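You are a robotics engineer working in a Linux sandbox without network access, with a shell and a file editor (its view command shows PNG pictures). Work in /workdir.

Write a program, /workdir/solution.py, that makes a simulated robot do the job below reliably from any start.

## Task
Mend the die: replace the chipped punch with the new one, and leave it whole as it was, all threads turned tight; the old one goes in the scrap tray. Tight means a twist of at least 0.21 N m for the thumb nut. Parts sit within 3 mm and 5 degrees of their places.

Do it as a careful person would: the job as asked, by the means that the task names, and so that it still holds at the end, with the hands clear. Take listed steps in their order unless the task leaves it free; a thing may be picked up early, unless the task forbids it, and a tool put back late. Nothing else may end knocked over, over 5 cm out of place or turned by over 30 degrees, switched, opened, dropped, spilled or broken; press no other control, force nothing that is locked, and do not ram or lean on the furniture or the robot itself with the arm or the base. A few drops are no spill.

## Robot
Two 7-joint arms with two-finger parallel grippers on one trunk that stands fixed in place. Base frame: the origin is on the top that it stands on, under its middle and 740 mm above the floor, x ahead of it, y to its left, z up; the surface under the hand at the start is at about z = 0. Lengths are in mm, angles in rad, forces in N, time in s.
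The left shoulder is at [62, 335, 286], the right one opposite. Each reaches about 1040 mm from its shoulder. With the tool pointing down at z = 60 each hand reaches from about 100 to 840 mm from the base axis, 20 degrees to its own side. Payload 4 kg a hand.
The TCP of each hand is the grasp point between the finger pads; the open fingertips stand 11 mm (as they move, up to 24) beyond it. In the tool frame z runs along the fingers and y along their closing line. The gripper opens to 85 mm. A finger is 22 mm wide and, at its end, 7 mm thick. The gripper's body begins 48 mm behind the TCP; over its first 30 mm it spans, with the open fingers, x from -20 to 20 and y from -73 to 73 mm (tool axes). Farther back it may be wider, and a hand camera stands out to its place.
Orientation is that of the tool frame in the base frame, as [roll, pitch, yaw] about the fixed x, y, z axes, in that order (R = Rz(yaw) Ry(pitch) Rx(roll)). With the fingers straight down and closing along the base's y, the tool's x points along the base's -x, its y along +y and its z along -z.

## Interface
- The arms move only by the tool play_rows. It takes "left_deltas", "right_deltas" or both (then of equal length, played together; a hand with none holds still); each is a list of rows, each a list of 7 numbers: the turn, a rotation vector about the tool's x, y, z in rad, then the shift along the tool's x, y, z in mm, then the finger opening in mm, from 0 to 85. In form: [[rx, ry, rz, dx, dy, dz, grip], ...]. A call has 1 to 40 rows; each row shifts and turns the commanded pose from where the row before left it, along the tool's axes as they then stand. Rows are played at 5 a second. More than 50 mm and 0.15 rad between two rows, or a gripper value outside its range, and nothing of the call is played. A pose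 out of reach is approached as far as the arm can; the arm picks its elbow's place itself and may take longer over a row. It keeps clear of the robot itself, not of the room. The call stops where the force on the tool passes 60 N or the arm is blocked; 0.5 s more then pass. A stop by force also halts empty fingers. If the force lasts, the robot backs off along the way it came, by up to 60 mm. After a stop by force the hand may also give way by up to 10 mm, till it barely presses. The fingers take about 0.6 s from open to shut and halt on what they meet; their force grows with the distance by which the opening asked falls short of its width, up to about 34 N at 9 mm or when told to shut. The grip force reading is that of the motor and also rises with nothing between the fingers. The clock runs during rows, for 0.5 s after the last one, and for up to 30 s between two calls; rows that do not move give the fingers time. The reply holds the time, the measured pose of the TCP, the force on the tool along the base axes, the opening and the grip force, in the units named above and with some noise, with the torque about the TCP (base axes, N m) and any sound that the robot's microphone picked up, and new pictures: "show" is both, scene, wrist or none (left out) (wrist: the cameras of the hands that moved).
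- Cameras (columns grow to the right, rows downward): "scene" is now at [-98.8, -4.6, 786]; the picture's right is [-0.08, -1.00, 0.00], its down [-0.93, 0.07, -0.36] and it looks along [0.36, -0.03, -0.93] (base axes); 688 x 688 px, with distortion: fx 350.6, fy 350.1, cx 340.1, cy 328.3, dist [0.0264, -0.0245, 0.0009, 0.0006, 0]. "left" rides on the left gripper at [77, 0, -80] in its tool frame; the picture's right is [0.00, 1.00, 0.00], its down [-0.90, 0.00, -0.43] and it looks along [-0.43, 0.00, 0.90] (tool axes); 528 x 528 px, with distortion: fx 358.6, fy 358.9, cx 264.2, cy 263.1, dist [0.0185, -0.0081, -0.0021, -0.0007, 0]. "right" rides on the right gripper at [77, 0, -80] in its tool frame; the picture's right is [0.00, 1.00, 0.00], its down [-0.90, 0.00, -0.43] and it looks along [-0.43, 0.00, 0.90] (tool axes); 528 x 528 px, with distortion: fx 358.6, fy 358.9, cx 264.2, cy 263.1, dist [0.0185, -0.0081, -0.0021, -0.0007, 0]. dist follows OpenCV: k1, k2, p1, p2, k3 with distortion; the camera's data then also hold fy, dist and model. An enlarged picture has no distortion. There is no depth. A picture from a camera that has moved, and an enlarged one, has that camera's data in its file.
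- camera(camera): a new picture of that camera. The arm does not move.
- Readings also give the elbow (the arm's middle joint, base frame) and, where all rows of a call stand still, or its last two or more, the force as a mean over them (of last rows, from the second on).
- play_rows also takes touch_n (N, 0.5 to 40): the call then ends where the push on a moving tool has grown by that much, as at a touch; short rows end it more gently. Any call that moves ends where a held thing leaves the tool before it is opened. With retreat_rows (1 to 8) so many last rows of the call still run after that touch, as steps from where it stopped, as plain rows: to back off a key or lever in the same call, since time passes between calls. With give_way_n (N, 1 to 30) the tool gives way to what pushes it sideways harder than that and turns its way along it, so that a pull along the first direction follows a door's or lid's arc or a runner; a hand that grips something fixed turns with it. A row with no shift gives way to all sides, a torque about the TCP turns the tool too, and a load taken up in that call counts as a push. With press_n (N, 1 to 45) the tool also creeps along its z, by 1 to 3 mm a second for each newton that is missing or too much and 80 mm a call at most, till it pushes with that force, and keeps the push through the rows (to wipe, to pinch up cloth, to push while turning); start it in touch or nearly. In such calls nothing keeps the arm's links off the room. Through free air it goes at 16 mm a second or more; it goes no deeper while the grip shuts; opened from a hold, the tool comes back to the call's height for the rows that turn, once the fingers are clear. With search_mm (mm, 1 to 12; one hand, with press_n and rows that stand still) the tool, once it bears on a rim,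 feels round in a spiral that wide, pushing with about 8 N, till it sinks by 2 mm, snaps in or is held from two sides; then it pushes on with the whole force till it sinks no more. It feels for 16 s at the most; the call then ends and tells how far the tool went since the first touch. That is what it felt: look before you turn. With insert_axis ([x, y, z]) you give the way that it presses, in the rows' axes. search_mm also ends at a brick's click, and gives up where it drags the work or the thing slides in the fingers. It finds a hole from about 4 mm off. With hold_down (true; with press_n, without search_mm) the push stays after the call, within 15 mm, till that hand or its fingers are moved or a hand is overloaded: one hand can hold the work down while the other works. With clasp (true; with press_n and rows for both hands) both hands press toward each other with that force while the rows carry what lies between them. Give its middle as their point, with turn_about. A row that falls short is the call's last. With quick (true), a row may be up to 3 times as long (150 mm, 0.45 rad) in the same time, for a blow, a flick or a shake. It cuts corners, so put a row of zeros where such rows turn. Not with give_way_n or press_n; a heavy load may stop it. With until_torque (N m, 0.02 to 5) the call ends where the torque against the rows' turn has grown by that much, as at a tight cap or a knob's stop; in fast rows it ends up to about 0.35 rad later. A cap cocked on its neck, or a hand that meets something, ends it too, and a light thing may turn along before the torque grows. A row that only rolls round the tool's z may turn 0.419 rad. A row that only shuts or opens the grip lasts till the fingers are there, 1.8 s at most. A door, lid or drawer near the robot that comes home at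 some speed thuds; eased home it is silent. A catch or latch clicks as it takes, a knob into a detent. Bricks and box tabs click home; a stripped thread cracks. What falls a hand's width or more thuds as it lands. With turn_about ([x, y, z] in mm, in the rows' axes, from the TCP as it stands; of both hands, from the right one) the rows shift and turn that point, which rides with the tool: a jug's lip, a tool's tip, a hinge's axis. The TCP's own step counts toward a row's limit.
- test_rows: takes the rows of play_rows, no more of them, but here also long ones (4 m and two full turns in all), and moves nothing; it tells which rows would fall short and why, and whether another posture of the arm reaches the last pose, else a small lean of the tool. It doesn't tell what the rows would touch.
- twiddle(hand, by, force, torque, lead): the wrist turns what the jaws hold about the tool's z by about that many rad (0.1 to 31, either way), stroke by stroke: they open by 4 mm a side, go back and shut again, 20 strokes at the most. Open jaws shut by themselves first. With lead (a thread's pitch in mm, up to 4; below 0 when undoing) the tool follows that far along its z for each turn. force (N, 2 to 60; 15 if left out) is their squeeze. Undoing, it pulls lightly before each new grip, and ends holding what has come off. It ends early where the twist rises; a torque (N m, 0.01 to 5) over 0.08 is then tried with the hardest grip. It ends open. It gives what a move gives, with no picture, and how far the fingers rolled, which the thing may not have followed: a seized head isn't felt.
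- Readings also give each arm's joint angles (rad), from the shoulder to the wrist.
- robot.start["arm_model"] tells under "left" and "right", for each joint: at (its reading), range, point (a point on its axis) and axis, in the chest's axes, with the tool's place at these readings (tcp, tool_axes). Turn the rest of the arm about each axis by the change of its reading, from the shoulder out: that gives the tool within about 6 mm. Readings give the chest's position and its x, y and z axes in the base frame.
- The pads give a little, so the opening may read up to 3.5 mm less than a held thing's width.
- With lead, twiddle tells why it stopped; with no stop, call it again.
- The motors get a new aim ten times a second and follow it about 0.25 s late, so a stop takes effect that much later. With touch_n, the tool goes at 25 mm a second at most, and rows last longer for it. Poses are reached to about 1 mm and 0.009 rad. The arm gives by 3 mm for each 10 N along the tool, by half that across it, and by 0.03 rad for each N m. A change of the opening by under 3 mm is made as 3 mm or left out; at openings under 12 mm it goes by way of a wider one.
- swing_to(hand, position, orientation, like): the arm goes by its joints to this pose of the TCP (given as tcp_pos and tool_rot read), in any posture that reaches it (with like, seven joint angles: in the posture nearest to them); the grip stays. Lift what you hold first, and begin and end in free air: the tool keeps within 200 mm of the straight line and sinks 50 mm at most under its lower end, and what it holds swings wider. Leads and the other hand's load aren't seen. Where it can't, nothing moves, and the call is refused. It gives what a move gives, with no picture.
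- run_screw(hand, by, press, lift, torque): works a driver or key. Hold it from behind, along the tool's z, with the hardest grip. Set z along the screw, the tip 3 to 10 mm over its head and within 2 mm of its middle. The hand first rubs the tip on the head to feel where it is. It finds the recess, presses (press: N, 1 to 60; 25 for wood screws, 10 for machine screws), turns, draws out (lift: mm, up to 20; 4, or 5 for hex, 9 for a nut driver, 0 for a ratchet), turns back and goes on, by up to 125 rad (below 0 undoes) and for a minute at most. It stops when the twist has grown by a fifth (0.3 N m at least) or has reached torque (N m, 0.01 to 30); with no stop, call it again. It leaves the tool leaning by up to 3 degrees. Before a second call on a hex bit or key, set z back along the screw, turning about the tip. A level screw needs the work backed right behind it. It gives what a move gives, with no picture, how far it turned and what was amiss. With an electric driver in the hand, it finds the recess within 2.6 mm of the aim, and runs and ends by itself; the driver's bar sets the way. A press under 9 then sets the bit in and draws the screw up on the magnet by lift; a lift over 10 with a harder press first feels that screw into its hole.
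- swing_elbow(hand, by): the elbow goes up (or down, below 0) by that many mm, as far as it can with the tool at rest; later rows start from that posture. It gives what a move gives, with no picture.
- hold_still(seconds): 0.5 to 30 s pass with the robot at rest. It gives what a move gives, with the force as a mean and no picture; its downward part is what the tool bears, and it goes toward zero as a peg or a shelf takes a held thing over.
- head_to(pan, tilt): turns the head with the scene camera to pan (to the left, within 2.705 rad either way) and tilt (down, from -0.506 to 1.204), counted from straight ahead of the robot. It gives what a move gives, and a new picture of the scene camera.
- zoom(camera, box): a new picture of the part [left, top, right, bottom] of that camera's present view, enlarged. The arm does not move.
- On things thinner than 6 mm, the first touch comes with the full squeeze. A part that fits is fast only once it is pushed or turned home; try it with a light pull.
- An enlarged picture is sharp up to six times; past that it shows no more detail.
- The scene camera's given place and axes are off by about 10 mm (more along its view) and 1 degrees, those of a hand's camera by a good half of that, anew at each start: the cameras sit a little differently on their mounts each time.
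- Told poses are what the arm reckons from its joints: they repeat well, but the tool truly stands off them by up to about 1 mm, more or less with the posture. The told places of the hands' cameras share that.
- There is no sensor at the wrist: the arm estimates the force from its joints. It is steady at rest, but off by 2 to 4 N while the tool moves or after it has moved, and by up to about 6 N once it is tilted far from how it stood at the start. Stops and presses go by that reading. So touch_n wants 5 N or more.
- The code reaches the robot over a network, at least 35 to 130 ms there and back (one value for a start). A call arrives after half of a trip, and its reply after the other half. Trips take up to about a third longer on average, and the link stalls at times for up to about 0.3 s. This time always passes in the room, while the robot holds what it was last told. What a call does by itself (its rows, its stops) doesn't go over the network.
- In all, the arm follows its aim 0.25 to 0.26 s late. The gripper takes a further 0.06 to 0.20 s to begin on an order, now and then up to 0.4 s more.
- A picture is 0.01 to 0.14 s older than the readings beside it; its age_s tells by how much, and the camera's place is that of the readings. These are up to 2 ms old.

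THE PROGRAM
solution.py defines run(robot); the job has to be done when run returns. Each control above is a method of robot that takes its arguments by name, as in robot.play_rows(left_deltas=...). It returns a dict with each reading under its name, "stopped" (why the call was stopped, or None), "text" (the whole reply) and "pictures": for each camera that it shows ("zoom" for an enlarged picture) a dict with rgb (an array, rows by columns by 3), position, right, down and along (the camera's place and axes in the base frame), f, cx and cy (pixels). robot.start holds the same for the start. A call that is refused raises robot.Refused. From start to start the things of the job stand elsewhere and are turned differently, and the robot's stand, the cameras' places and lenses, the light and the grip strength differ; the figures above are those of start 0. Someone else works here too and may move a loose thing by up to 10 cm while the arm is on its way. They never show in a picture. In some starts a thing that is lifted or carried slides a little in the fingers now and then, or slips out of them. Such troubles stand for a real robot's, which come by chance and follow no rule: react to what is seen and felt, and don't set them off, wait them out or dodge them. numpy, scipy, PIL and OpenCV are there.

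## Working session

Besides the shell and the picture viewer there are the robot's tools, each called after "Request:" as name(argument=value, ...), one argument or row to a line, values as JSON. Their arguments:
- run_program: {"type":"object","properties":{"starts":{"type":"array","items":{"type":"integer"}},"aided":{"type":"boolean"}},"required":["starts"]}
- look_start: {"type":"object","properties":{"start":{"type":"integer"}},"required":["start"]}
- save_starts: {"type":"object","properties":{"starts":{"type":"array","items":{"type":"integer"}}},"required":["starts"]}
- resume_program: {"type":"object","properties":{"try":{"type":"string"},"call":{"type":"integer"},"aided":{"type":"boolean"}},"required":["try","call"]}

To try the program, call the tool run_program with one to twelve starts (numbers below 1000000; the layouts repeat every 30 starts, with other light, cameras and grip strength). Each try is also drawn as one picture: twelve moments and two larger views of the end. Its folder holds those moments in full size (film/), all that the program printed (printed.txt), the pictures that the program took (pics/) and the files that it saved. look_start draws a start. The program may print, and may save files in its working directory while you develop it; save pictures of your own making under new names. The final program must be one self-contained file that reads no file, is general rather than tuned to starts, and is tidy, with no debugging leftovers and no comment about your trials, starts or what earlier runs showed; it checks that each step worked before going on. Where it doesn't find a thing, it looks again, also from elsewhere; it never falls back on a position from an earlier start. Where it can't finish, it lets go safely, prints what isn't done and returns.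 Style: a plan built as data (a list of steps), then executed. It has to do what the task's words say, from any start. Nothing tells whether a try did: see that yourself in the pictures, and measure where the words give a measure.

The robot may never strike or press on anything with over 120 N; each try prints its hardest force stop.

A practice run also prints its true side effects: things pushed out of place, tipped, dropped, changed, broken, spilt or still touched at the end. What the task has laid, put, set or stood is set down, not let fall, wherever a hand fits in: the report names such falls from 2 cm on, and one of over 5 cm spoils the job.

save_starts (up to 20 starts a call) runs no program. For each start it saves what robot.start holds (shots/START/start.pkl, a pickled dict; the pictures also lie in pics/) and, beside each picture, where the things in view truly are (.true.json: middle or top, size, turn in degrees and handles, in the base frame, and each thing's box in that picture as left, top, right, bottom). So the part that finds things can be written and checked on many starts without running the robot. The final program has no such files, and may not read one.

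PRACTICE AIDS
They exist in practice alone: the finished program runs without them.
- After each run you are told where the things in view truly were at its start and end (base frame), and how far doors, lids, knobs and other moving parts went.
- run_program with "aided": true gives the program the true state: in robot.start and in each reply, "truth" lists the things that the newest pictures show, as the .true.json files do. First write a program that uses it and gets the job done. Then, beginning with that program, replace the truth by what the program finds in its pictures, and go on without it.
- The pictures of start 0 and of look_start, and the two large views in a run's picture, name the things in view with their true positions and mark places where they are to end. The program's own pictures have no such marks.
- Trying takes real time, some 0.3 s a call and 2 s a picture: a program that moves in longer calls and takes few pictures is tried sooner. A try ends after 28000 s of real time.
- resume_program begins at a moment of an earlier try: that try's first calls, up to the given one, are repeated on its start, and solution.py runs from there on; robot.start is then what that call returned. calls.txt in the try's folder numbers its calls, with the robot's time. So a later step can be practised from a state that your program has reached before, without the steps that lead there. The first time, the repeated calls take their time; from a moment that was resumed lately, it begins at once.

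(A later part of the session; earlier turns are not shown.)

```bash
cd /workdir; cat src/d_arm.py
```

```text
# ---------------------------------------------------------------------------------------- arms

def hand_balls(gap):
    """Balls (x, y, z, radius) in the tool frame that cover the gripper, its camera and the wrist."""
    tip, half, balls = fingertip(gap), gap / 2, []
    for side in (-1, 1):
        balls += [(x, side * (half + 4), tip - back, 4.5) for x in (-7, 0, 7) for back in (4.5, 12, 20)]
        balls += [(x, side * (half + out), tip - back, radius) for x in (-5, 5)
                  for out, back, radius in ((8, 29, 8.5), (15, 39, 10))]
        balls += [(0, side * (half + 19), tip - 53, 16), (0, side * (half / 2 + 36), -50, 18),
                  (0, side * 47, -72, 23), (0, side * (half / 2 + 10), -44, 15), (-48, side * 22, -162, 30)]
    balls += [(0, 0, -70, 23), (82, 0, -92, 26), (50, 0, -118, 20), (0, 0, -112, 42)]
    return np.array(balls + [(0, 0, z, 47) for z in (-150, -190, -230, -270)])


def hand_on(part):
    """The balls of a hand that shuts on the part or lets go of it."""
    return np.vstack([hand_balls(part.opening), hand_balls(part.breadth)])


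def balls_at(frame, balls):
    centres = placed(frame, balls[:, :3])
    return np.concatenate([centres, np.broadcast_to(balls[:, 3:], centres.shape[:-1] + (1,))], -1)


class Chain:
    """The joints of one arm.  Every method takes many postures at once."""

    def __init__(self, model, chest):
        self.rest_angles, self.limits = np.array(model['at']), np.array(model['range'])
        self.points, self.axes = np.add(model['point'], chest), unit(np.array(model['axis']))
        self.tool = pose(np.add(model['tcp'], chest), turn(turn_of(np.array(model['tool_axes']).T)))
        self.cross = np.cross(np.eye(3), self.axes[:, None])
        self.shoulder = self.points[1]

    def forward(self, angles):
        """The tool's pose, and a point on each joint's axis with the direction of that axis."""
        change = (angles - self.rest_angles)[..., None, None]
        turns = np.eye(3) + np.sin(change) * self.cross + (1 - np.cos(change)) * (self.cross @ self.cross)
        axes, shift, points, directions = np.eye(3), np.zeros(angles.shape[:-1] + (3,)), [], []
        for joint, (point, axis) in enumerate(zip(self.points, self.axes)):
            points.append(axes @ point + shift)
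            axes = axes @ turns[..., joint, :, :]
            directions.append(axes @ axis)
            shift = points[-1] - axes @ point
        return pose(shift, axes) @ self.tool, np.stack(points, -2), np.stack(directions, -2)

    def toward(self, angles, goals):
        """One least-motion step of the joints toward the goals, and how far off the tool was."""
        tool, points, axes = self.forward(angles)
        twist = turn_of(goals[..., :3, :3] @ np.swapaxes(tool[..., :3, :3], -1, -2))
        error = np.concatenate([(goals - tool)[..., :3, 3] / 1000, twist], -1)
        rates = np.concatenate([np.cross(axes, tool[..., None, :3, 3] - points) / 1000, axes], -1)
        step = rates @ np.linalg.solve(np.swapaxes(rates, -1, -2) @ rates + 1e-5 * np.eye(6), error[..., None])
        step = step[..., 0] / np.maximum(1, np.abs(step).max((-1, -2))[..., None] / .4)
        return angles + step, norm(error, axis=-1)

    def balls(self, angles, carried):
        """Balls that cover the arm's links and what is given in the tool's frame."""
        tool, points, _ = self.forward(angles)
        shoulder, elbow, wrist = (points[..., joint, None, :] for joint in (1, 3, 5))
        centres = np.concatenate([shoulder + (elbow - shoulder) * np.linspace(0, 1, 9)[:, None],
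                                  elbow + (wrist - elbow) * np.linspace(0, 1, 7)[1:, None]], -2)
        links = np.concatenate([centres, np.full(centres.shape[:-1] + (1,), 54.)], -1)
        return np.concatenate([links, balls_at(tool, carried)], -2)

    def strain(self, angles, error):
        """A cost for coming near the joints' ends; it is infinite where a pose is not reached."""
        spare = np.minimum(angles - self.limits[:, 0], self.limits[:, 1] - angles)
        cost = 100 * np.maximum(.25 - spare, 0).sum(-1) + 60 * np.maximum(.8 - angles[..., 3], 0)
        return np.where((error < .004) & (spare.min(-1) > .03) & (angles[..., 3] > .35), cost, np.inf)


def clearances(balls, obstacles):
    """For each set of balls, its distance from the bench and from each obstacle."""
    centres, radii = balls[..., 3:, :3], balls[..., 3:, 3]
    gaps = [centres[..., 2]] + [thing.distance(centres) - thing.doubt for thing in obstacles]
    return np.stack([(gap - radii).min(-1) for gap in gaps], -1)


def crowding(gaps):
    return (np.clip(25 - gaps, 0, 25) ** 2).sum(-1) / 25


def line(start, end, pace=30, winding=0, bulge=0):
    """The poses that lead from start to end, one for each row; the way may bow to the side."""
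    way = end[:3, 3] - start[:3, 3]
    spin = wrapped(heading(end) - heading(start)) + winding
    tilt = turn_of(start[:3, :3].T @ turn(-spin * UP) @ end[:3, :3])
    count = int(max(np.hypot(norm(way), np.pi * bulge) / pace, np.hypot(spin, 1.3 * norm(tilt)) / .135)) + 1
    share = np.arange(1, count + 1)[:, None] / count
    bow = bulge * np.sin(np.pi * share) * unit(np.cross(UP, way))
    return pose(start[:3, 3] + share * way + bow, turn(share * spin * UP) @ start[:3, :3] @ turn(share * tilt))


def routes(start, goal, bulges):
    """Paths that rise, cross over and come down to the goal, with a halt at each corner."""
    spin = wrapped(heading(goal) - heading(start))
    heights = sorted({max(height, min(start[2, 3], goal[2, 3])) for height in (0, 170, 210, 270, 340, 420)})
    for height, bulge, winding in itertools.product(heights, bulges, (0, -np.copysign(2 * np.pi, spin))):
        out, over = (raised(end, max(height - end[2, 3], 0)) for end in (start, goal))
        yield np.concatenate([line(start, out), [out], line(out, over, 30, winding, bulge), [over], line(over, goal)])


class Link:
    """The robot's controls, and its newest readings."""

    def __init__(self, robot):
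        self.robot, self.readings = robot, dict(robot.start)

    def call(self, control, **arguments):
        try:
            reply = getattr(self.robot, control)(**arguments)
        except self.robot.Refused as refusal:
            raise Mishap(f'{control} was refused: {refusal}') from None
        self.readings.update(reply)
        return reply


class Arm:
    """One arm with its gripper and its camera."""
    known = True

    def __init__(self, link, name):
        self.link, self.name = link, name
        self.chain = Chain(link.readings['arm_model'][name], link.readings['chest position'])
        self.camera = Camera(name, link.readings['pictures'][name], 15, self)
        self.grip = self.opening = 85.
        self.load, self.resting = None, False
        self.elbow_up = self.reading('joint angles')

    def reading(self, what):
        return np.array(self.link.readings[f'{self.name}_{what}'], float)

    @property
    def pose(self):
        return pose(self.reading('tcp_pos'), Rotation.from_euler('xyz', self.reading('tool_rot')).as_matrix())

    def carried(self):
        """The balls of the hand and of what it holds, in the tool's frame."""
        hand = hand_balls(self.reading('finger_gap'))
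        return np.vstack([hand, balls_at(self.load.local, self.load.balls())]) if self.load else hand

    def balls(self):
        links = self.chain.balls(self.reading('joint angles'), np.zeros((0, 4)))
        return np.vstack([links, balls_at(self.pose, hand_balls(self.reading('finger_gap')))])

    def shape(self):
        """The arm as obstacles to the other one."""
        tool, points, _ = self.chain.forward(self.reading('joint angles'))
        things = [Thing('hand', (rod(220, -190, 30), rod(110, -360, -190)), tool, doubt=10)]
        for start, end in (points[[1, 3]], points[[3, 5]]):
            along = unit(end - start)
            side = unit(np.cross(along, EAST + .1 * NORTH))
            frame = pose(start, np.column_stack([side, np.cross(along, side), along]))
            things.append(Thing('link', (rod(116, 30, norm(end - start) + 50),), frame, doubt=5))
        return things

    # Planning

    def rate(self, goals, carried, obstacles):
        """The cost of standing at each goal with the elbow up; it is infinite where that cannot be."""
        tool, points, axes = self.chain.forward(self.elbow_up)
        wrists = goals[:, :3, 3] - norm(points[5] - tool[:3, 3]) * goals[:, :3, 2] - points[1]
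        swing = wrapped(bearing(wrists) - bearing(points[5] - points[1]))
        angles = np.tile(self.elbow_up, (len(goals), 1))
        angles[:, 0] += swing * np.sign(axes[0, 2])
        angles[:, 6] += (heading(goals) - heading(tool) - swing) * np.sign(axes[6, 2])
        for _ in range(12):
            angles, error = self.chain.toward(angles, goals)
        angles[:, 6] = wrapped(angles[:, 6])
        cost = self.chain.strain(angles, error) + 2 * np.abs(angles[:, 6])
        able = np.isfinite(cost)
        gaps = clearances(self.chain.balls(angles[able], carried), obstacles)
        cost[able] += np.where(gaps.min(-1) > 0, crowding(gaps), np.inf)
        return cost

    def foresee(self, paths, carried, obstacles):
        """The cost of each row of each path, by following the paths as the arm would."""
        angles = np.tile(self.reading('joint angles'), (len(paths), 1))
        allowed = np.minimum(clearances(self.chain.balls(angles[0], carried), obstacles) - 1.5, 0)
        postures, errors = [angles], []
        for row in range(max(map(len, paths))):
            goals = np.array([path[min(row, len(path) - 1)] for path in paths])
            angles, error = self.chain.toward(self.chain.toward(angles, goals)[0], goals)
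            postures.append(angles)
            errors.append(error / 3)
        postures, costs = np.stack(postures, 1), []
        for path, angles, error in zip(paths, postures, np.transpose(errors)):
            before, angles = angles[:len(path)], angles[1:len(path) + 1]
            cost = 1 + self.chain.strain(angles, error[:len(path)]) / 20
            count = np.argmax(np.append(np.isinf(cost), True))
            halves = np.stack([(before + angles) / 2, angles])[:, :count]
            gaps = clearances(self.chain.balls(halves, carried), obstacles).min(0)
            cost[:count] += np.where((gaps > allowed).all(-1), crowding(gaps) / 3, np.inf)
            costs.append(cost)
        return costs

    def rows(self, path):
        """The rows that lead along the path; what rounding takes from one is made up in the next."""
        rows, reached = [], self.pose
        for goal in path:
            step = inv(reached) @ goal
            twist, shift = np.round(turn_of(step[:3, :3]), 3), np.round(step[:3, 3], 1)
            reached = reached @ pose(shift, turn(twist))
            rows.append([*twist.tolist(), *shift.tolist(), self.grip])
        return rows

    def accepts(self, path):
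        """Whether the robot itself finds that it can follow the path."""
        chosen = np.unique(np.linspace(0, len(path) - 1, 40).round().astype(int))
        reply = self.link.call('test_rows', **{f'{self.name}_deltas': self.rows(path[chosen])})
        return 'fall short' not in reply['text']

    def free_roll(self, way, carried, obstacles):
        """How far the tool can roll about its axis from here, this way round (1 or -1)."""
        path = self.pose @ spun(way * np.arange(1, 66) / 10)
        count = np.argmax(np.append(np.isinf(self.foresee([path], carried, obstacles)[0]), True))
        while count > 0 and not self.accepts(path[:count]):
            count = max(count - 3, 0)
        return count / 10

    # Moving

    def play(self, rows, **options):
        """Play any number of rows.  Returns why they were stopped, if they were."""
        self.resting = False
        for first in range(0, len(rows), 40):
            reply = self.link.call('play_rows', **{f'{self.name}_deltas': rows[first:first + 40]}, **options)
            if reply['stopped']:
                return reply['stopped']
        return None

    def still(self, count=1):
        return [[0, 0, 0, 0, 0, 0, self.grip]] * count

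    def follow(self, path):
        stopped = self.play(self.rows(path) + self.still())
        if stopped:
            raise Mishap(f'the {self.name} arm was stopped: {stopped}')

    def move(self, goal, pace=20):
        self.follow(line(self.pose, goal, pace))

    def approach(self, goal):
        """Go straight to the goal, ready to stop at a touch."""
        if self.play(self.rows(line(self.pose, goal, 5)), touch_n=12):
            raise Mishap(f'the {self.name} hand met something')

    def align(self, goal):
        """Go to a goal nearby and trim until the arm reports itself there."""
        for _ in range(4):
            self.move(goal)
            off = inv(self.pose) @ goal
            if norm(off[:2, 3]) < .45 and abs(off[2, 3]) < .7 and norm(turn_of(off[:3, :3])) < .008:
                return

    def feel(self, height, force, pace=2.):
        """Go straight up or down by this height, slowly, unless the tool meets that force first."""
        return self.play(self.rows(line(self.pose, raised(self.pose, height), pace)), touch_n=force)

    def travel(self, goals, obstacles, descent=0):
        """Go through free air to the first goal from which the hand can also descend; tell which it is."""
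        for bulges, (number, goal) in itertools.product(((0,), (-90, 90, -180, 180, -280, 280)), enumerate(goals[:5])):
            paths = list(routes(self.pose, goal, bulges))
            costs = np.array([cost.sum() for cost in self.foresee(paths, self.carried(), obstacles)])
            for best in np.argsort(costs)[:min(3, np.isfinite(costs).sum())]:
                if self.accepts(np.concatenate([paths[best], [raised(goal, -descent)]])):
                    self.follow(paths[best])
                    return number
        raise NoWay(f'the {self.name} arm finds no way there')

    def lift_elbow(self):
        shoulder, elbow, wrist = self.chain.forward(self.reading('joint angles'))[1][[1, 3, 5]]
        if abs((elbow - shoulder) @ unit(np.cross(UP, wrist - shoulder))) > 60:
            self.link.call('swing_elbow', hand=self.name, by=300)

    def open(self, gap):
        self.grip = self.opening = float(gap)
        self.play(self.still(1))

    def twist(self):
        """The torque on the tool about the vertical, once the arm is at rest."""
        self.play(self.still(3))
        return self.reading('ft_torque')[2]

    def shut(self, part):
        self.grip = 0.
        self.play(self.still(1))
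        self.play(self.still(2))
        if not self.grips(part):
            raise Mishap(f'the fingers did not close on the {part.name}')

    def grips(self, part):
        return -5 < self.reading('finger_gap') - part.breadth < 3

    def roll(self, angle, rise=0., pace=.2, rest=1, **options):
        """Roll about the tool's axis while drawing back along it."""
        count = int(abs(angle) / pace) + 1
        marks = np.round(np.linspace(0, -rise, count + 1), 1)
        rows = [[0, 0, angle / count, 0, 0, float(step), self.grip] for step in np.diff(marks).round(1)]
        return self.play(rows + self.still(rest), **options)
```

```bash
cd /workdir; cat src/e_shop.py
```

```text
# ------------------------------------------------------------------------------------- looking

SAFE = 145          # at this height a fingertip or a part's foot clears all but the leaflet


class Shop:
    """The robot at its bench: how it gets about, looks, and finds things."""

    def __init__(self, robot):
        self.link = Link(robot)
        self.arms = [Arm(self.link, name) for name in ('right', 'left')]    # the one at work comes first
        self.head = None
        self.bench = Bench([arm.chain.points[0] * (1, 1, 0) for arm in self.arms])

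    # Getting about

    def obstacles(self, *ignored):
        return self.bench.besides(*ignored, *(arm.load for arm in self.arms)) + self.bench.walls

    def around(self, arm, *ignored):
        """The obstacles and the other arm."""
        return self.obstacles(*ignored) + next(other for other in self.arms if other is not arm).shape()

    def travel(self, arm, goals, descent=0):
        arm.lift_elbow()
        return arm.travel(goals, self.around(arm), descent)

    def rest(self, arm):
        """Take the arm up, and as far out to its own side as there is room."""
        if not arm.resting:
            outward, radii = grid(np.radians(np.arange(-70, 91, 10)), [260, 330]).T
            bearings = outward * np.sign(arm.chain.shoulder[1])
            places = arm.chain.shoulder + radii[:, None] * (turn(np.outer(bearings, UP)) @ EAST) + 90 * UP
            goals = pose(places, pointing(bearings - np.pi / 2))
            self.travel(arm, ranked(goals, arm.rate(goals, arm.carried(), self.around(arm)) - 30 * outward))
            arm.resting = True

    def rest_both(self):
        for arm in self.arms:
            self.rest(arm)

    def engage(self, arm):
        """Make this arm the one at work."""
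        self.arms.sort(key=lambda each: each is not arm)
        self.rest(self.arms[1])
        if not arm.camera.calibrated:
            self.calibrate(arm)

    # Looking

    def view(self, camera, point=None, radius=None):
        """What the camera sees: everything, or a ball round a point."""
        box = [0, 0, camera.size, camera.size] if point is None else camera.box(point, radius)
        picture = self.link.call('zoom', camera=camera.name, box=box)['pictures']['zoom']
        return View(picture, camera, np.vstack([arm.balls() for arm in self.arms]))

    def lookouts(self, arm, point, offset=(-10, 0, 165), wanted=None, ignored=()):
        """Poses of the tool that have the point in sight and at this offset, with their costs."""
        headings, leans = grid(HEADINGS, np.radians([0, 20, -20, 40, -40])).T
        goals = pose(point, pointing(headings, leans)) @ pose(np.negative(offset))
        costs = arm.rate(goals, arm.carried(), self.obstacles()) + 80 * np.abs(leans)
        if wanted is not None:
            costs += 60 * np.abs(wrapped(headings - wanted))
        eyes = (goals @ arm.camera.mount)[:, :3, 3]
        hidden = np.any([thing.hides(eyes, point) for thing in self.obstacles(*ignored)], axis=0)
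        return goals, np.where(hidden, np.inf, costs)

    def look_at(self, point, ignored=()):
        """Bring the camera of one hand over the point, and tell which arm it is."""
        options = [(arm, *self.lookouts(arm, point, ignored=ignored)) for arm in self.arms]
        options.sort(key=lambda option: option[2].min() + 100 * (option[0] is not self.arms[0]))
        for arm, goals, costs in options:
            if np.isfinite(costs).any():
                self.engage(arm)
                try:
                    self.travel(arm, ranked(goals, costs))
                    return arm
                except NoWay:
                    continue
        raise NoWay('neither hand can look there')

    def calibrate(self, arm):
        """Find how the hand's camera truly sits, from four views of the die."""
        bench, die, views, places = self.bench, self.bench.die, [], []
        outward = bearing(die.centre - arm.chain.shoulder) - np.pi / 2
        arm.open(85)
        for swing, offset in ((-2.3, (-10, 40, 170)), (-.8, (-10, -50, 110)), (.8, (-10, 50, 170)), (2.3, (-10, -40, 110))):
            self.travel(arm, ranked(*self.lookouts(arm, die.centre + 80 * UP, offset, outward + swing, bench.things)))
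            views.append(self.view(arm.camera))
            if not bench.confirm(die, views[-1]) and not bench.spot(die, views[-1]):
                die.lose()
                raise Mishap('the die is not where it was')
            places.append(die.pose[:2, 3])
        rows = np.vstack([np.hstack([np.eye(2), -view.pose[:2, :3]]) for view in views])
        shifts = np.linalg.lstsq(rows, np.ravel(np.subtract(places, places[-1])), rcond=.1)[0]
        die.pose = pose((*shifts[:2], 0)) @ die.pose
        for view in views:
            view.pose, view.doubt = view.pose @ pose(shifts[2:]), 1
        group = bench.group(die)
        settle(views, group, bench.besides(*group), pose(die.centre), [5, 5, 0, 0, 0, .05],
               [5, 5, 5, .012, .012, .012], reaches=(4, 3, 3, 2, 2, 1.2, .8, .8))
        if min(agreement(view, group, bench.besides(*group)) for view in views) < .55:
            raise Mishap(f'the views from the {arm.name} hand do not agree')
        arm.camera.adopt(views[0], doubt=1)
        for view in views:
            bench.refresh(view)
        die.doubt = 1

    def overlook(self, view):
        """Take from a view of the head's camera the bench and the large things on it."""
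        bench = self.bench
        bench.trace(view)
        for thing in (bench.die, bench.leaflet, bench.tray, bench.rack):
            if not thing.known or thing.doubt >= view.doubt:
                bench.spot(thing, view)
        bench.note_free(view)

    def look_round(self):
        """Get a first idea of the bench, and take the arms out of the picture."""
        self.head = Camera('scene', self.link.call('head_to', pan=0, tilt=1.2)['pictures']['scene'], doubt=25)
        self.overlook(self.view(self.head))
        for arm in self.arms:
            arm.lift_elbow()
            arm.elbow_up = arm.reading('joint angles')
        self.rest_both()
        self.overlook(self.view(self.head))

    def take_stock(self):
        """Measure the die from nearby, and set the head's picture of the bench right by it."""
        die = self.bench.die
        self.find(die)
        self.engage(min(self.arms, key=lambda arm: abs(norm((die.centre - arm.chain.shoulder)[:2]) - 440)))
        self.rest_both()
        view, measured = self.view(self.head), die.pose
        if self.bench.confirm(die, view):
            view.pose = pose((measured - die.pose)[:3, 3]) @ view.pose
            self.head.adopt(view, doubt=10)
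            die.pose, die.doubt = measured, 1
        self.overlook(view)

    def locate(self, arm, thing):
        """Measure a thing with the hand's camera.  One that has been moved calls for a new plan."""
        before, doubt = thing.pose, thing.doubt
        view = self.view(arm.camera, thing.centre, thing.extent + 12 + doubt)
        if not self.bench.confirm(thing, view):
            if not self.bench.spot(thing, self.view(arm.camera)):
                thing.lose()
                raise Mishap(f'the {thing.name} is not where it was')
        if norm((thing.pose - before)[:3, 3]) > 12 + doubt or norm((thing.pose - before)[:3, 2]) > .5:
            raise Mishap(f'the {thing.name} has moved')
        return view

    def measure(self, arm, part):
        """Measure a part, and the die if it is on that."""
        if part.carrier is not self.bench.die:
            self.locate(arm, part)
            return
        self.locate(arm, self.bench.die)
        view, others = self.view(arm.camera, part.centre, part.extent + 10), self.bench.besides(part)
        part.local = pose((*part.seat[:2, 3], part.local[2, 3]))
        if part in self.bench.nuts:
            search(view, [part], others, pose(part.centre), [0, 0, 9, 0, 0, 0])
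        play = .3 if part in self.bench.nuts else 1
        settle([view], [part], others, pose(part.centre), [play, play, .9 / play, 0, 0, .02])
        if agreement(view, [part], others) < MATCH:
            part.lose()
            raise Mishap(f'the {part.name} is not in its place on the die')

    def inspect(self, thing):
        """Go and measure a thing, and what stands near it."""
        arm = self.look_at(thing.centre + 15 * UP, self.bench.group(thing))
        self.locate(arm, thing)
        self.bench.refresh(self.view(arm.camera))

    def searches(self, thing):
        """Sets of views in which to look for a thing: from the head, then from the hands all over the bench."""
        top, last = self.bench.top, thing.centre if thing.doubt else self.bench.die.centre
        if isinstance(thing, Part) and thing.doubt:
            yield from self.sweep([last])
        self.rest_both()
        tiles = [self.view(self.head, point, 260) for point in tiling(top, 300)] if isinstance(thing, Part) else []
        yield tiles or [self.view(self.head)]
        points = tiling(top, 200)
        yield from self.sweep(ranked(points, norm(points - last, axis=-1)))

    def sweep(self, points):
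        for point in points:
            try:
                arm = self.look_at(point * (1, 1, 0) + 40 * UP, self.bench.things)
            except NoWay:
                continue
            view = self.view(arm.camera)
            self.bench.refresh(view)
            yield [view]

    def find(self, thing):
        """Make sure that it is known where the thing is."""
        if thing.known:
            return
        for views in self.searches(thing):
            found = [(*each, view.doubt) for view in views for each in self.bench.candidates(thing, view)]
            for _, where, doubt in sorted(found, key=lambda each: -each[0])[:3]:
                self.bench.enter(thing, where, doubt)
                try:
                    self.inspect(thing)
                except Mishap:
                    pass
                if thing.known:
                    return
        raise Mishap(f'the {thing.name} is nowhere to be seen')


def tiling(top, spacing):
    """Points that are spread evenly over the bench, about this far apart."""
    sides = top.body.length, top.body.width
    counts = [int(np.ceil(side / spacing)) for side in sides]
    return placed(top.pose, grid(*(side * ((np.arange(count) + .5) / count - .5) for side, count in zip(sides, counts)), [0]))
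```

```bash
cd /workdir; cat src/f_job.py
```

```text
# ------------------------------------------------------------------------------------ handling

LEANS = np.radians([0, 15, -15, 30, -30, 45, -45, 60, -60])
PROBES = [(0, 0), (0, 0), (1, 0), (-1, 0), (0, 1), (0, -1), (2, 0), (-2, 0), (1.2, 1.2), (-1.2, -1.2), (1.2, -1.2), (-1.2, 1.2)]
TIGHT, TIGHT_ENOUGH = .33, .24      # N m: the twist that is aimed at, and the least that will do
LEAD = PITCH / (2 * np.pi)


class Job(Shop):
    """What the hands do."""

    def __init__(self, robot):
        super().__init__(robot)
        self.tries = Counter()      # how often each hand and lean has been tried in the present step

    # Choosing a hold

    def placings(self, arm, part, hold, targets):
        """The targets at which the arm can let go of the part held thus, best first; the least cost; the drop."""
        obstacles = self.obstacles(part)
        for drop, first in itertools.product((1, 6, 11), range(0, len(targets), 240)):
            some = targets[first:first + 240]
            costs = arm.rate(raised(some @ inv(hold), drop), hand_on(part), obstacles) + np.arange(len(some)) / 8
            if np.isfinite(costs).any():
                return ranked(some, costs), costs.min() + first / 8 + 20 * drop, drop
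        return targets[:0], np.inf, 0

    def holds(self, part, targets):
        """The ways (arm, lean, grasps) to take the part so that it can be brought to a target, best first."""
        options, best = [], np.inf
        for lean, arm in itertools.product(LEANS, self.arms):
            cost = 300 * abs(lean) + 40 * (arm is not self.arms[0]) + 50 * self.tries[arm.name, lean]
            if cost < best:
                grasps = part.grasps(lean)
                costs = arm.rate(grasps, hand_on(part), self.obstacles(part))
                for alike in [costs < np.inf] if part.round else np.diag(costs < np.inf):
                    if alike.any():
                        costs[alike] += self.placings(arm, part, inv(grasps[alike][0]) @ part.pose, targets)[1]
                if np.isfinite(costs).any():
                    options.append((cost + costs.min(), arm, lean, ranked(grasps, costs)))
                    best = min(best, options[-1][0])
        return [option[1:] for option in sorted(options, key=lambda option: option[0])]

    def stopover(self, part, targets):
        """A place on the bench to which one hold brings the part and from which another takes it on."""
        start, spots = part.pose, self.bench.spots(part, spacing=10)
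        postures = sorted(part.postures, key=lambda posture: abs(posture[2, 2] - start[2, 2]))
        for spot, posture in itertools.product(spots[::5][:120], postures):
            part.pose = spot @ posture
            onward = self.holds(part, targets)
            part.pose = start
            if onward and self.holds(part, part.turnings(spot @ posture)):
                return part.turnings(spot @ posture)
        raise NoWay(f'no hold brings the {part.name} there')

    # Taking up

    def hover(self, arm, part, grasps):
        """Bring the open hand over the part, and measure it from there."""
        self.engage(arm)
        arm.open(part.opening)
        lift = SAFE - part.pose[2, 3]
        self.travel(arm, raised(grasps, lift), lift)
        self.measure(arm, part)

    def straddle(self, arm, part, lean=0.):
        """From over the part, lower the open fingers to either side of it."""
        lift = (part.body.top - part.body.bottom if part.upright else part.breadth) + 14
        arm.approach(raised(part.grasp_like(arm.pose, lean), lift))
        self.measure(arm, part)
        grasp = part.grasp_like(arm.pose, lean)
        arm.align(raised(grasp, lift))
        if arm.feel(grasp[2, 3] - arm.pose[2, 3], 8, pace=3):
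            if arm.pose[2, 3] > grasp[2, 3] + 3:
                raise Mishap(f'the fingers met something at the {part.name}')
            arm.move(raised(arm.pose, 2))

    def draw(self, arm, part, force):
        """Lift the gripped part clear, and tell whether it came; one that holds fast is left where it is."""
        start, carrier = arm.pose, part.carrier
        part.hand_over(arm)
        arm.load = part
        if arm.feel(6, force, pace=1) or arm.feel(part.entry if carrier else 10, force + 6, pace=3):
            if arm.grips(part):
                arm.move(start)
                part.hand_over(carrier)
                arm.load = None
                return False
        self.check_grip(arm)
        return True

    def take(self, part, targets):
        """Take the part up with a hold that suits one of the targets."""
        for arm, lean, grasps in self.holds(part, targets):
            self.tries[arm.name, lean] += 1
            try:
                self.hover(arm, part, grasps)
            except NoWay:
                continue
            self.straddle(arm, part, lean)
            arm.shut(part)
            if not self.draw(arm, part, 20):
                raise Mishap(f'the {part.name} is stuck')
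            return
        raise NoWay(f'neither hand gets at the {part.name}')

    # Putting down

    @staticmethod
    def check_grip(arm):
        if not arm.grips(arm.load):
            raise Mishap(f'the {arm.load.name} has slipped out of the fingers')

    def check_hold(self, arm):
        """Measure how the part lies in the fingers."""
        self.check_grip(arm)
        part, before = arm.load, arm.load.local
        view, others = self.view(arm.camera, part.centre, part.extent + 10), self.bench.besides(part)
        for spans, leeway in (([0] * 6, [2, 1.5, 1, .01, .03, .01]), ([12, 0, 12, 0, .35, 0], [3, 1.5, 3, .02, .1, .02])):
            part.local = before
            frame = pose(part.centre, arm.pose[:3, :3])
            search(view, [part], others, frame, spans)
            settle([view], [part], others, frame, leeway)
            if agreement(view, [part], others) > MATCH + .1:
                return
        part.local = before
        raise Mishap(f'it is not clear how the {part.name} lies in the fingers')

    def look_below(self, arm, carrier, target):
        """Check the place where the held part is to go; a plate is held aside for that."""
        part, over = arm.load, arm.pose
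        if part.body.width:
            shifts = grid([-30, 0], [-65, 65], [0]) @ turn((heading(over) + np.pi / 2) * UP).T
            goals = pose(shifts) @ over
            self.travel(arm, ranked(goals, arm.rate(goals, arm.carried(), self.obstacles())))
        if carrier:
            self.locate(arm, carrier)
        else:
            self.bench.refresh(self.view(arm.camera))
            if self.bench.room(part, target[None])[0] < 6:
                raise Mishap(f'there is no room for the {part.name} after all')
        if part.body.width:
            self.travel(arm, over[None])

    def lower(self, arm, carrier, target, drop):
        """Lower the held part until it rests at the target, which is given in the carrier's frame."""
        part, fitting = arm.load, carrier is self.bench.die
        entry = part.entry if fitting else 12 + drop

        def goal():
            return (carrier.pose @ target if carrier else target) @ inv(part.local)

        self.check_hold(arm)
        arm.approach(raised(goal(), entry))
        for probe in PROBES if fitting else PROBES[:2]:
            self.check_hold(arm)
            if fitting and not part.body.width:
                self.locate(arm, carrier)
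            arm.align(raised(goal() @ pose((*probe, 0)), entry))
            arm.feel(goal()[2, 3] - 4 - arm.pose[2, 3], 6)
            self.check_grip(arm)
            if arm.pose[2, 3] < goal()[2, 3] + drop + 2:
                return
            arm.move(raised(arm.pose, goal()[2, 3] + entry - arm.pose[2, 3]), pace=6)
        raise Mishap(f'the {part.name} does not go down')

    def put(self, arm, carrier, targets):
        """Put the held part down at one of the targets, and see that it is there."""
        part = arm.load
        self.check_hold(arm)
        targets, _, drop = self.placings(arm, part, part.local, targets)
        if not len(targets):
            raise NoWay(f'the {part.name} cannot be put there as it is held')
        lift = SAFE - targets[0, 2, 3]
        target = targets[self.travel(arm, raised(targets @ inv(part.local), lift), lift - drop)]
        target = inv(carrier.pose) @ target if carrier else target
        self.look_below(arm, carrier, target)
        self.lower(arm, carrier, target, drop)
        arm.open(part.opening)
        arm.load, part.carrier, part.local, part.doubt = None, carrier, target, 1
        arm.move(raised(arm.pose, 45), pace=10)
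        self.measure(arm, part)

    def bring(self, part, carrier):
        """See to it that the part is on the die, in the tray or, with no carrier, on the bench."""
        bench = self.bench
        for thing in (bench.die, carrier or bench.die, part):
            self.find(thing)
        if part.carrier is carrier:
            return
        if part.carrier not in self.arms:
            if part.doubt > 2:
                self.inspect(part)
            if not self.holds(part, self.targets(part, carrier)):
                spots = self.stopover(part, self.targets(part, carrier))
                self.take(part, spots)
                self.put(part.carrier, None, spots)
            self.take(part, self.targets(part, carrier))
        self.put(part.carrier, carrier, self.targets(part, carrier))

    def targets(self, part, carrier):
        """The poses in which the part may be put on this carrier."""
        if carrier is None:
            return self.bench.spots(part)
        if carrier is self.bench.die:
            return part.turnings(carrier.pose @ part.seat)
        return np.concatenate([part.turnings(carrier.pose @ pose((x, 0, TRAY_FLOOR))) for x in (0, -20, 20)])

    # Turning nuts

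    def reach_nut(self, nut):
        """Set the fingers of the hand that has most room to turn on either side of the nut."""
        options = []
        for arm in self.arms:
            grasps = nut.grasps(0.)
            costs = arm.rate(grasps, hand_on(nut), self.obstacles(nut))
            free = np.isfinite(costs)
            room = sum(np.cumprod([np.roll(free, way * step) for step in range(12)], axis=0).sum(0) for way in (1, -1))
            merit = room.max() - 3 * (arm is not self.arms[0]) - 6 * self.tries[arm.name, 0]
            options.append((merit, arm, ranked(grasps, costs - 20 * room)))
        for _, arm, grasps in sorted(options, key=lambda option: -option[0]):
            self.tries[arm.name, 0] += 1
            try:
                self.hover(arm, nut, grasps)
            except NoWay:
                continue
            self.straddle(arm, nut)
            return arm
        raise NoWay(f'neither hand gets at the {nut.name}')

    def wind_up(self, arm, nut, way):
        """Roll the open hand back for a stroke.  Tells how high the nut stands and how long the stroke may be."""
        obstacles = self.around(arm, nut)
        if arm.roll(-way * arm.free_roll(-way, hand_on(nut), obstacles)):
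            raise Mishap(f'the {arm.name} hand met something')
        self.measure(arm, nut)
        arm.align(nut.grasp_like(arm.pose))
        stroke = arm.free_roll(way, hand_on(nut), obstacles)
        if stroke < .3:
            raise Mishap(f'there is no room to turn the {nut.name}')
        return nut.local[2, 3] - NUT_HOME, stroke

    def unscrew(self, nut):
        """Turn the nut up its stud, stroke by stroke, until a light pull takes it off."""
        arm, turned = self.reach_nut(nut), 0
        while turned < 2 * THREAD / LEAD:
            height, stroke = self.wind_up(arm, nut, -1)
            rise = min(stroke * LEAD, max(THREAD - height, 0))
            arm.shut(nut)
            arm.roll(-stroke, rise)
            nut.pose, turned = raised(nut.pose, rise), turned + stroke
            if height + rise > THREAD - .5 and self.draw(arm, nut, 8):
                return
            arm.open(nut.opening)
        raise Mishap(f'the {nut.name} does not come off')

    def screw_down(self, nut):
        """Turn the nut down its stud, stroke by stroke, until it sits on the plate and holds a twist."""
        arm, turned = self.reach_nut(nut), 0
        while turned < 2 * THREAD / LEAD:
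            height, stroke = self.wind_up(arm, nut, 1)
            slack, last_bit = arm.twist(), min(.5, stroke / 2)
            sink = min(stroke * LEAD, max(height, 0))
            arm.shut(nut)
            arm.roll(stroke - last_bit, -sink, until_torque=.3)
            nut.pose, turned = raised(nut.pose, -sink), turned + stroke
            held = arm.twist()
            for _ in range(int(last_bit / .07) if height - sink < 1 else 0):
                if held - slack < TIGHT:
                    arm.roll(.07, pace=.036, rest=0)
                    held = arm.twist()
            arm.open(nut.opening)
            if held - arm.twist() > TIGHT_ENOUGH:
                self.measure(arm, nut)
                if nut.local[2, 3] - NUT_HOME < 1.5:
                    return
        raise Mishap(f'the {nut.name} does not come tight')

    # Steps

    def take_off(self, part):
        self.find(self.bench.die)
        self.find(part)
        if part in self.bench.nuts and part.carrier is self.bench.die:
            self.unscrew(part)
        self.bring(part, None)

    def scrap(self, part):
        self.bring(part, self.bench.tray)

    def put_on(self, part):
        self.bring(part, self.bench.die)
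        if part in self.bench.nuts:
            self.screw_down(part)

    def recover(self, put_down):
        """After a mishap, free the hands and raise them; what is still held may be put on the bench."""
        for arm in self.arms:
            if arm.load and not arm.grips(arm.load):
                arm.load.lose()
                arm.load = None
            if not arm.load and arm.grip != arm.opening:
                arm.open(arm.opening)
            if arm.pose[2, 3] < SAFE + 25:
                arm.feel(SAFE + 30 - arm.pose[2, 3], 20, pace=5)
            if arm.load and put_down:
                self.put(arm, None, self.bench.spots(arm.load))

    def perform(self, action, things):
        """Do one step, trying again after each mishap.  Tells whether it is done."""
        self.tries.clear()
        for attempt in range(10):
            try:
                if attempt:
                    self.recover(put_down=attempt % 3 == 0)
                action(self, *things)
                return True
            except Mishap as mishap:
                print(f'  {mishap}')
        return False

    def give_up(self):
        """Put down what is held and take the hands away, as far as that can be done."""
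        for put_down in (True, True, False):
            try:
                self.recover(put_down)
                self.rest_both()
                return
            except Mishap as mishap:
                print(f'  {mishap}')


# ---------------------------------------------------------------------------------------- plan

PLAN = [
    ('look round', Job.look_round),
    ('take stock of the bench', Job.take_stock),
    ('find the scrap tray', Job.find, 'scrap tray'),
    ('find the new punch', Job.find, 'new punch'),
    ('unscrew the first nut', Job.take_off, 'first nut'),
    ('unscrew the second nut', Job.take_off, 'second nut'),
    ('lift off the shank plate', Job.take_off, 'shank plate'),
    ('lift off the backing plate', Job.take_off, 'backing plate'),
    ('put the chipped punch in the scrap tray', Job.scrap, 'chipped punch'),
    ('put in the new punch', Job.put_on, 'new punch'),
    ('put back the backing plate', Job.put_on, 'backing plate'),
    ('put back the shank plate', Job.put_on, 'shank plate'),
    ('screw the first nut on tight', Job.put_on, 'first nut'),
    ('screw the second nut on tight', Job.put_on, 'second nut'),
    ('take the hands away', Job.rest_both),
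]


def run(robot):
    job = Job(robot)
    for number, (text, action, *names) in enumerate(PLAN):
        print(text)
        if not job.perform(action, [job.bench[name] for name in names]):
            job.give_up()
            print('Not done: ' + '; '.join(step[0] for step in PLAN[number:]) + '.')
            return
    print('The die is mended.')
```

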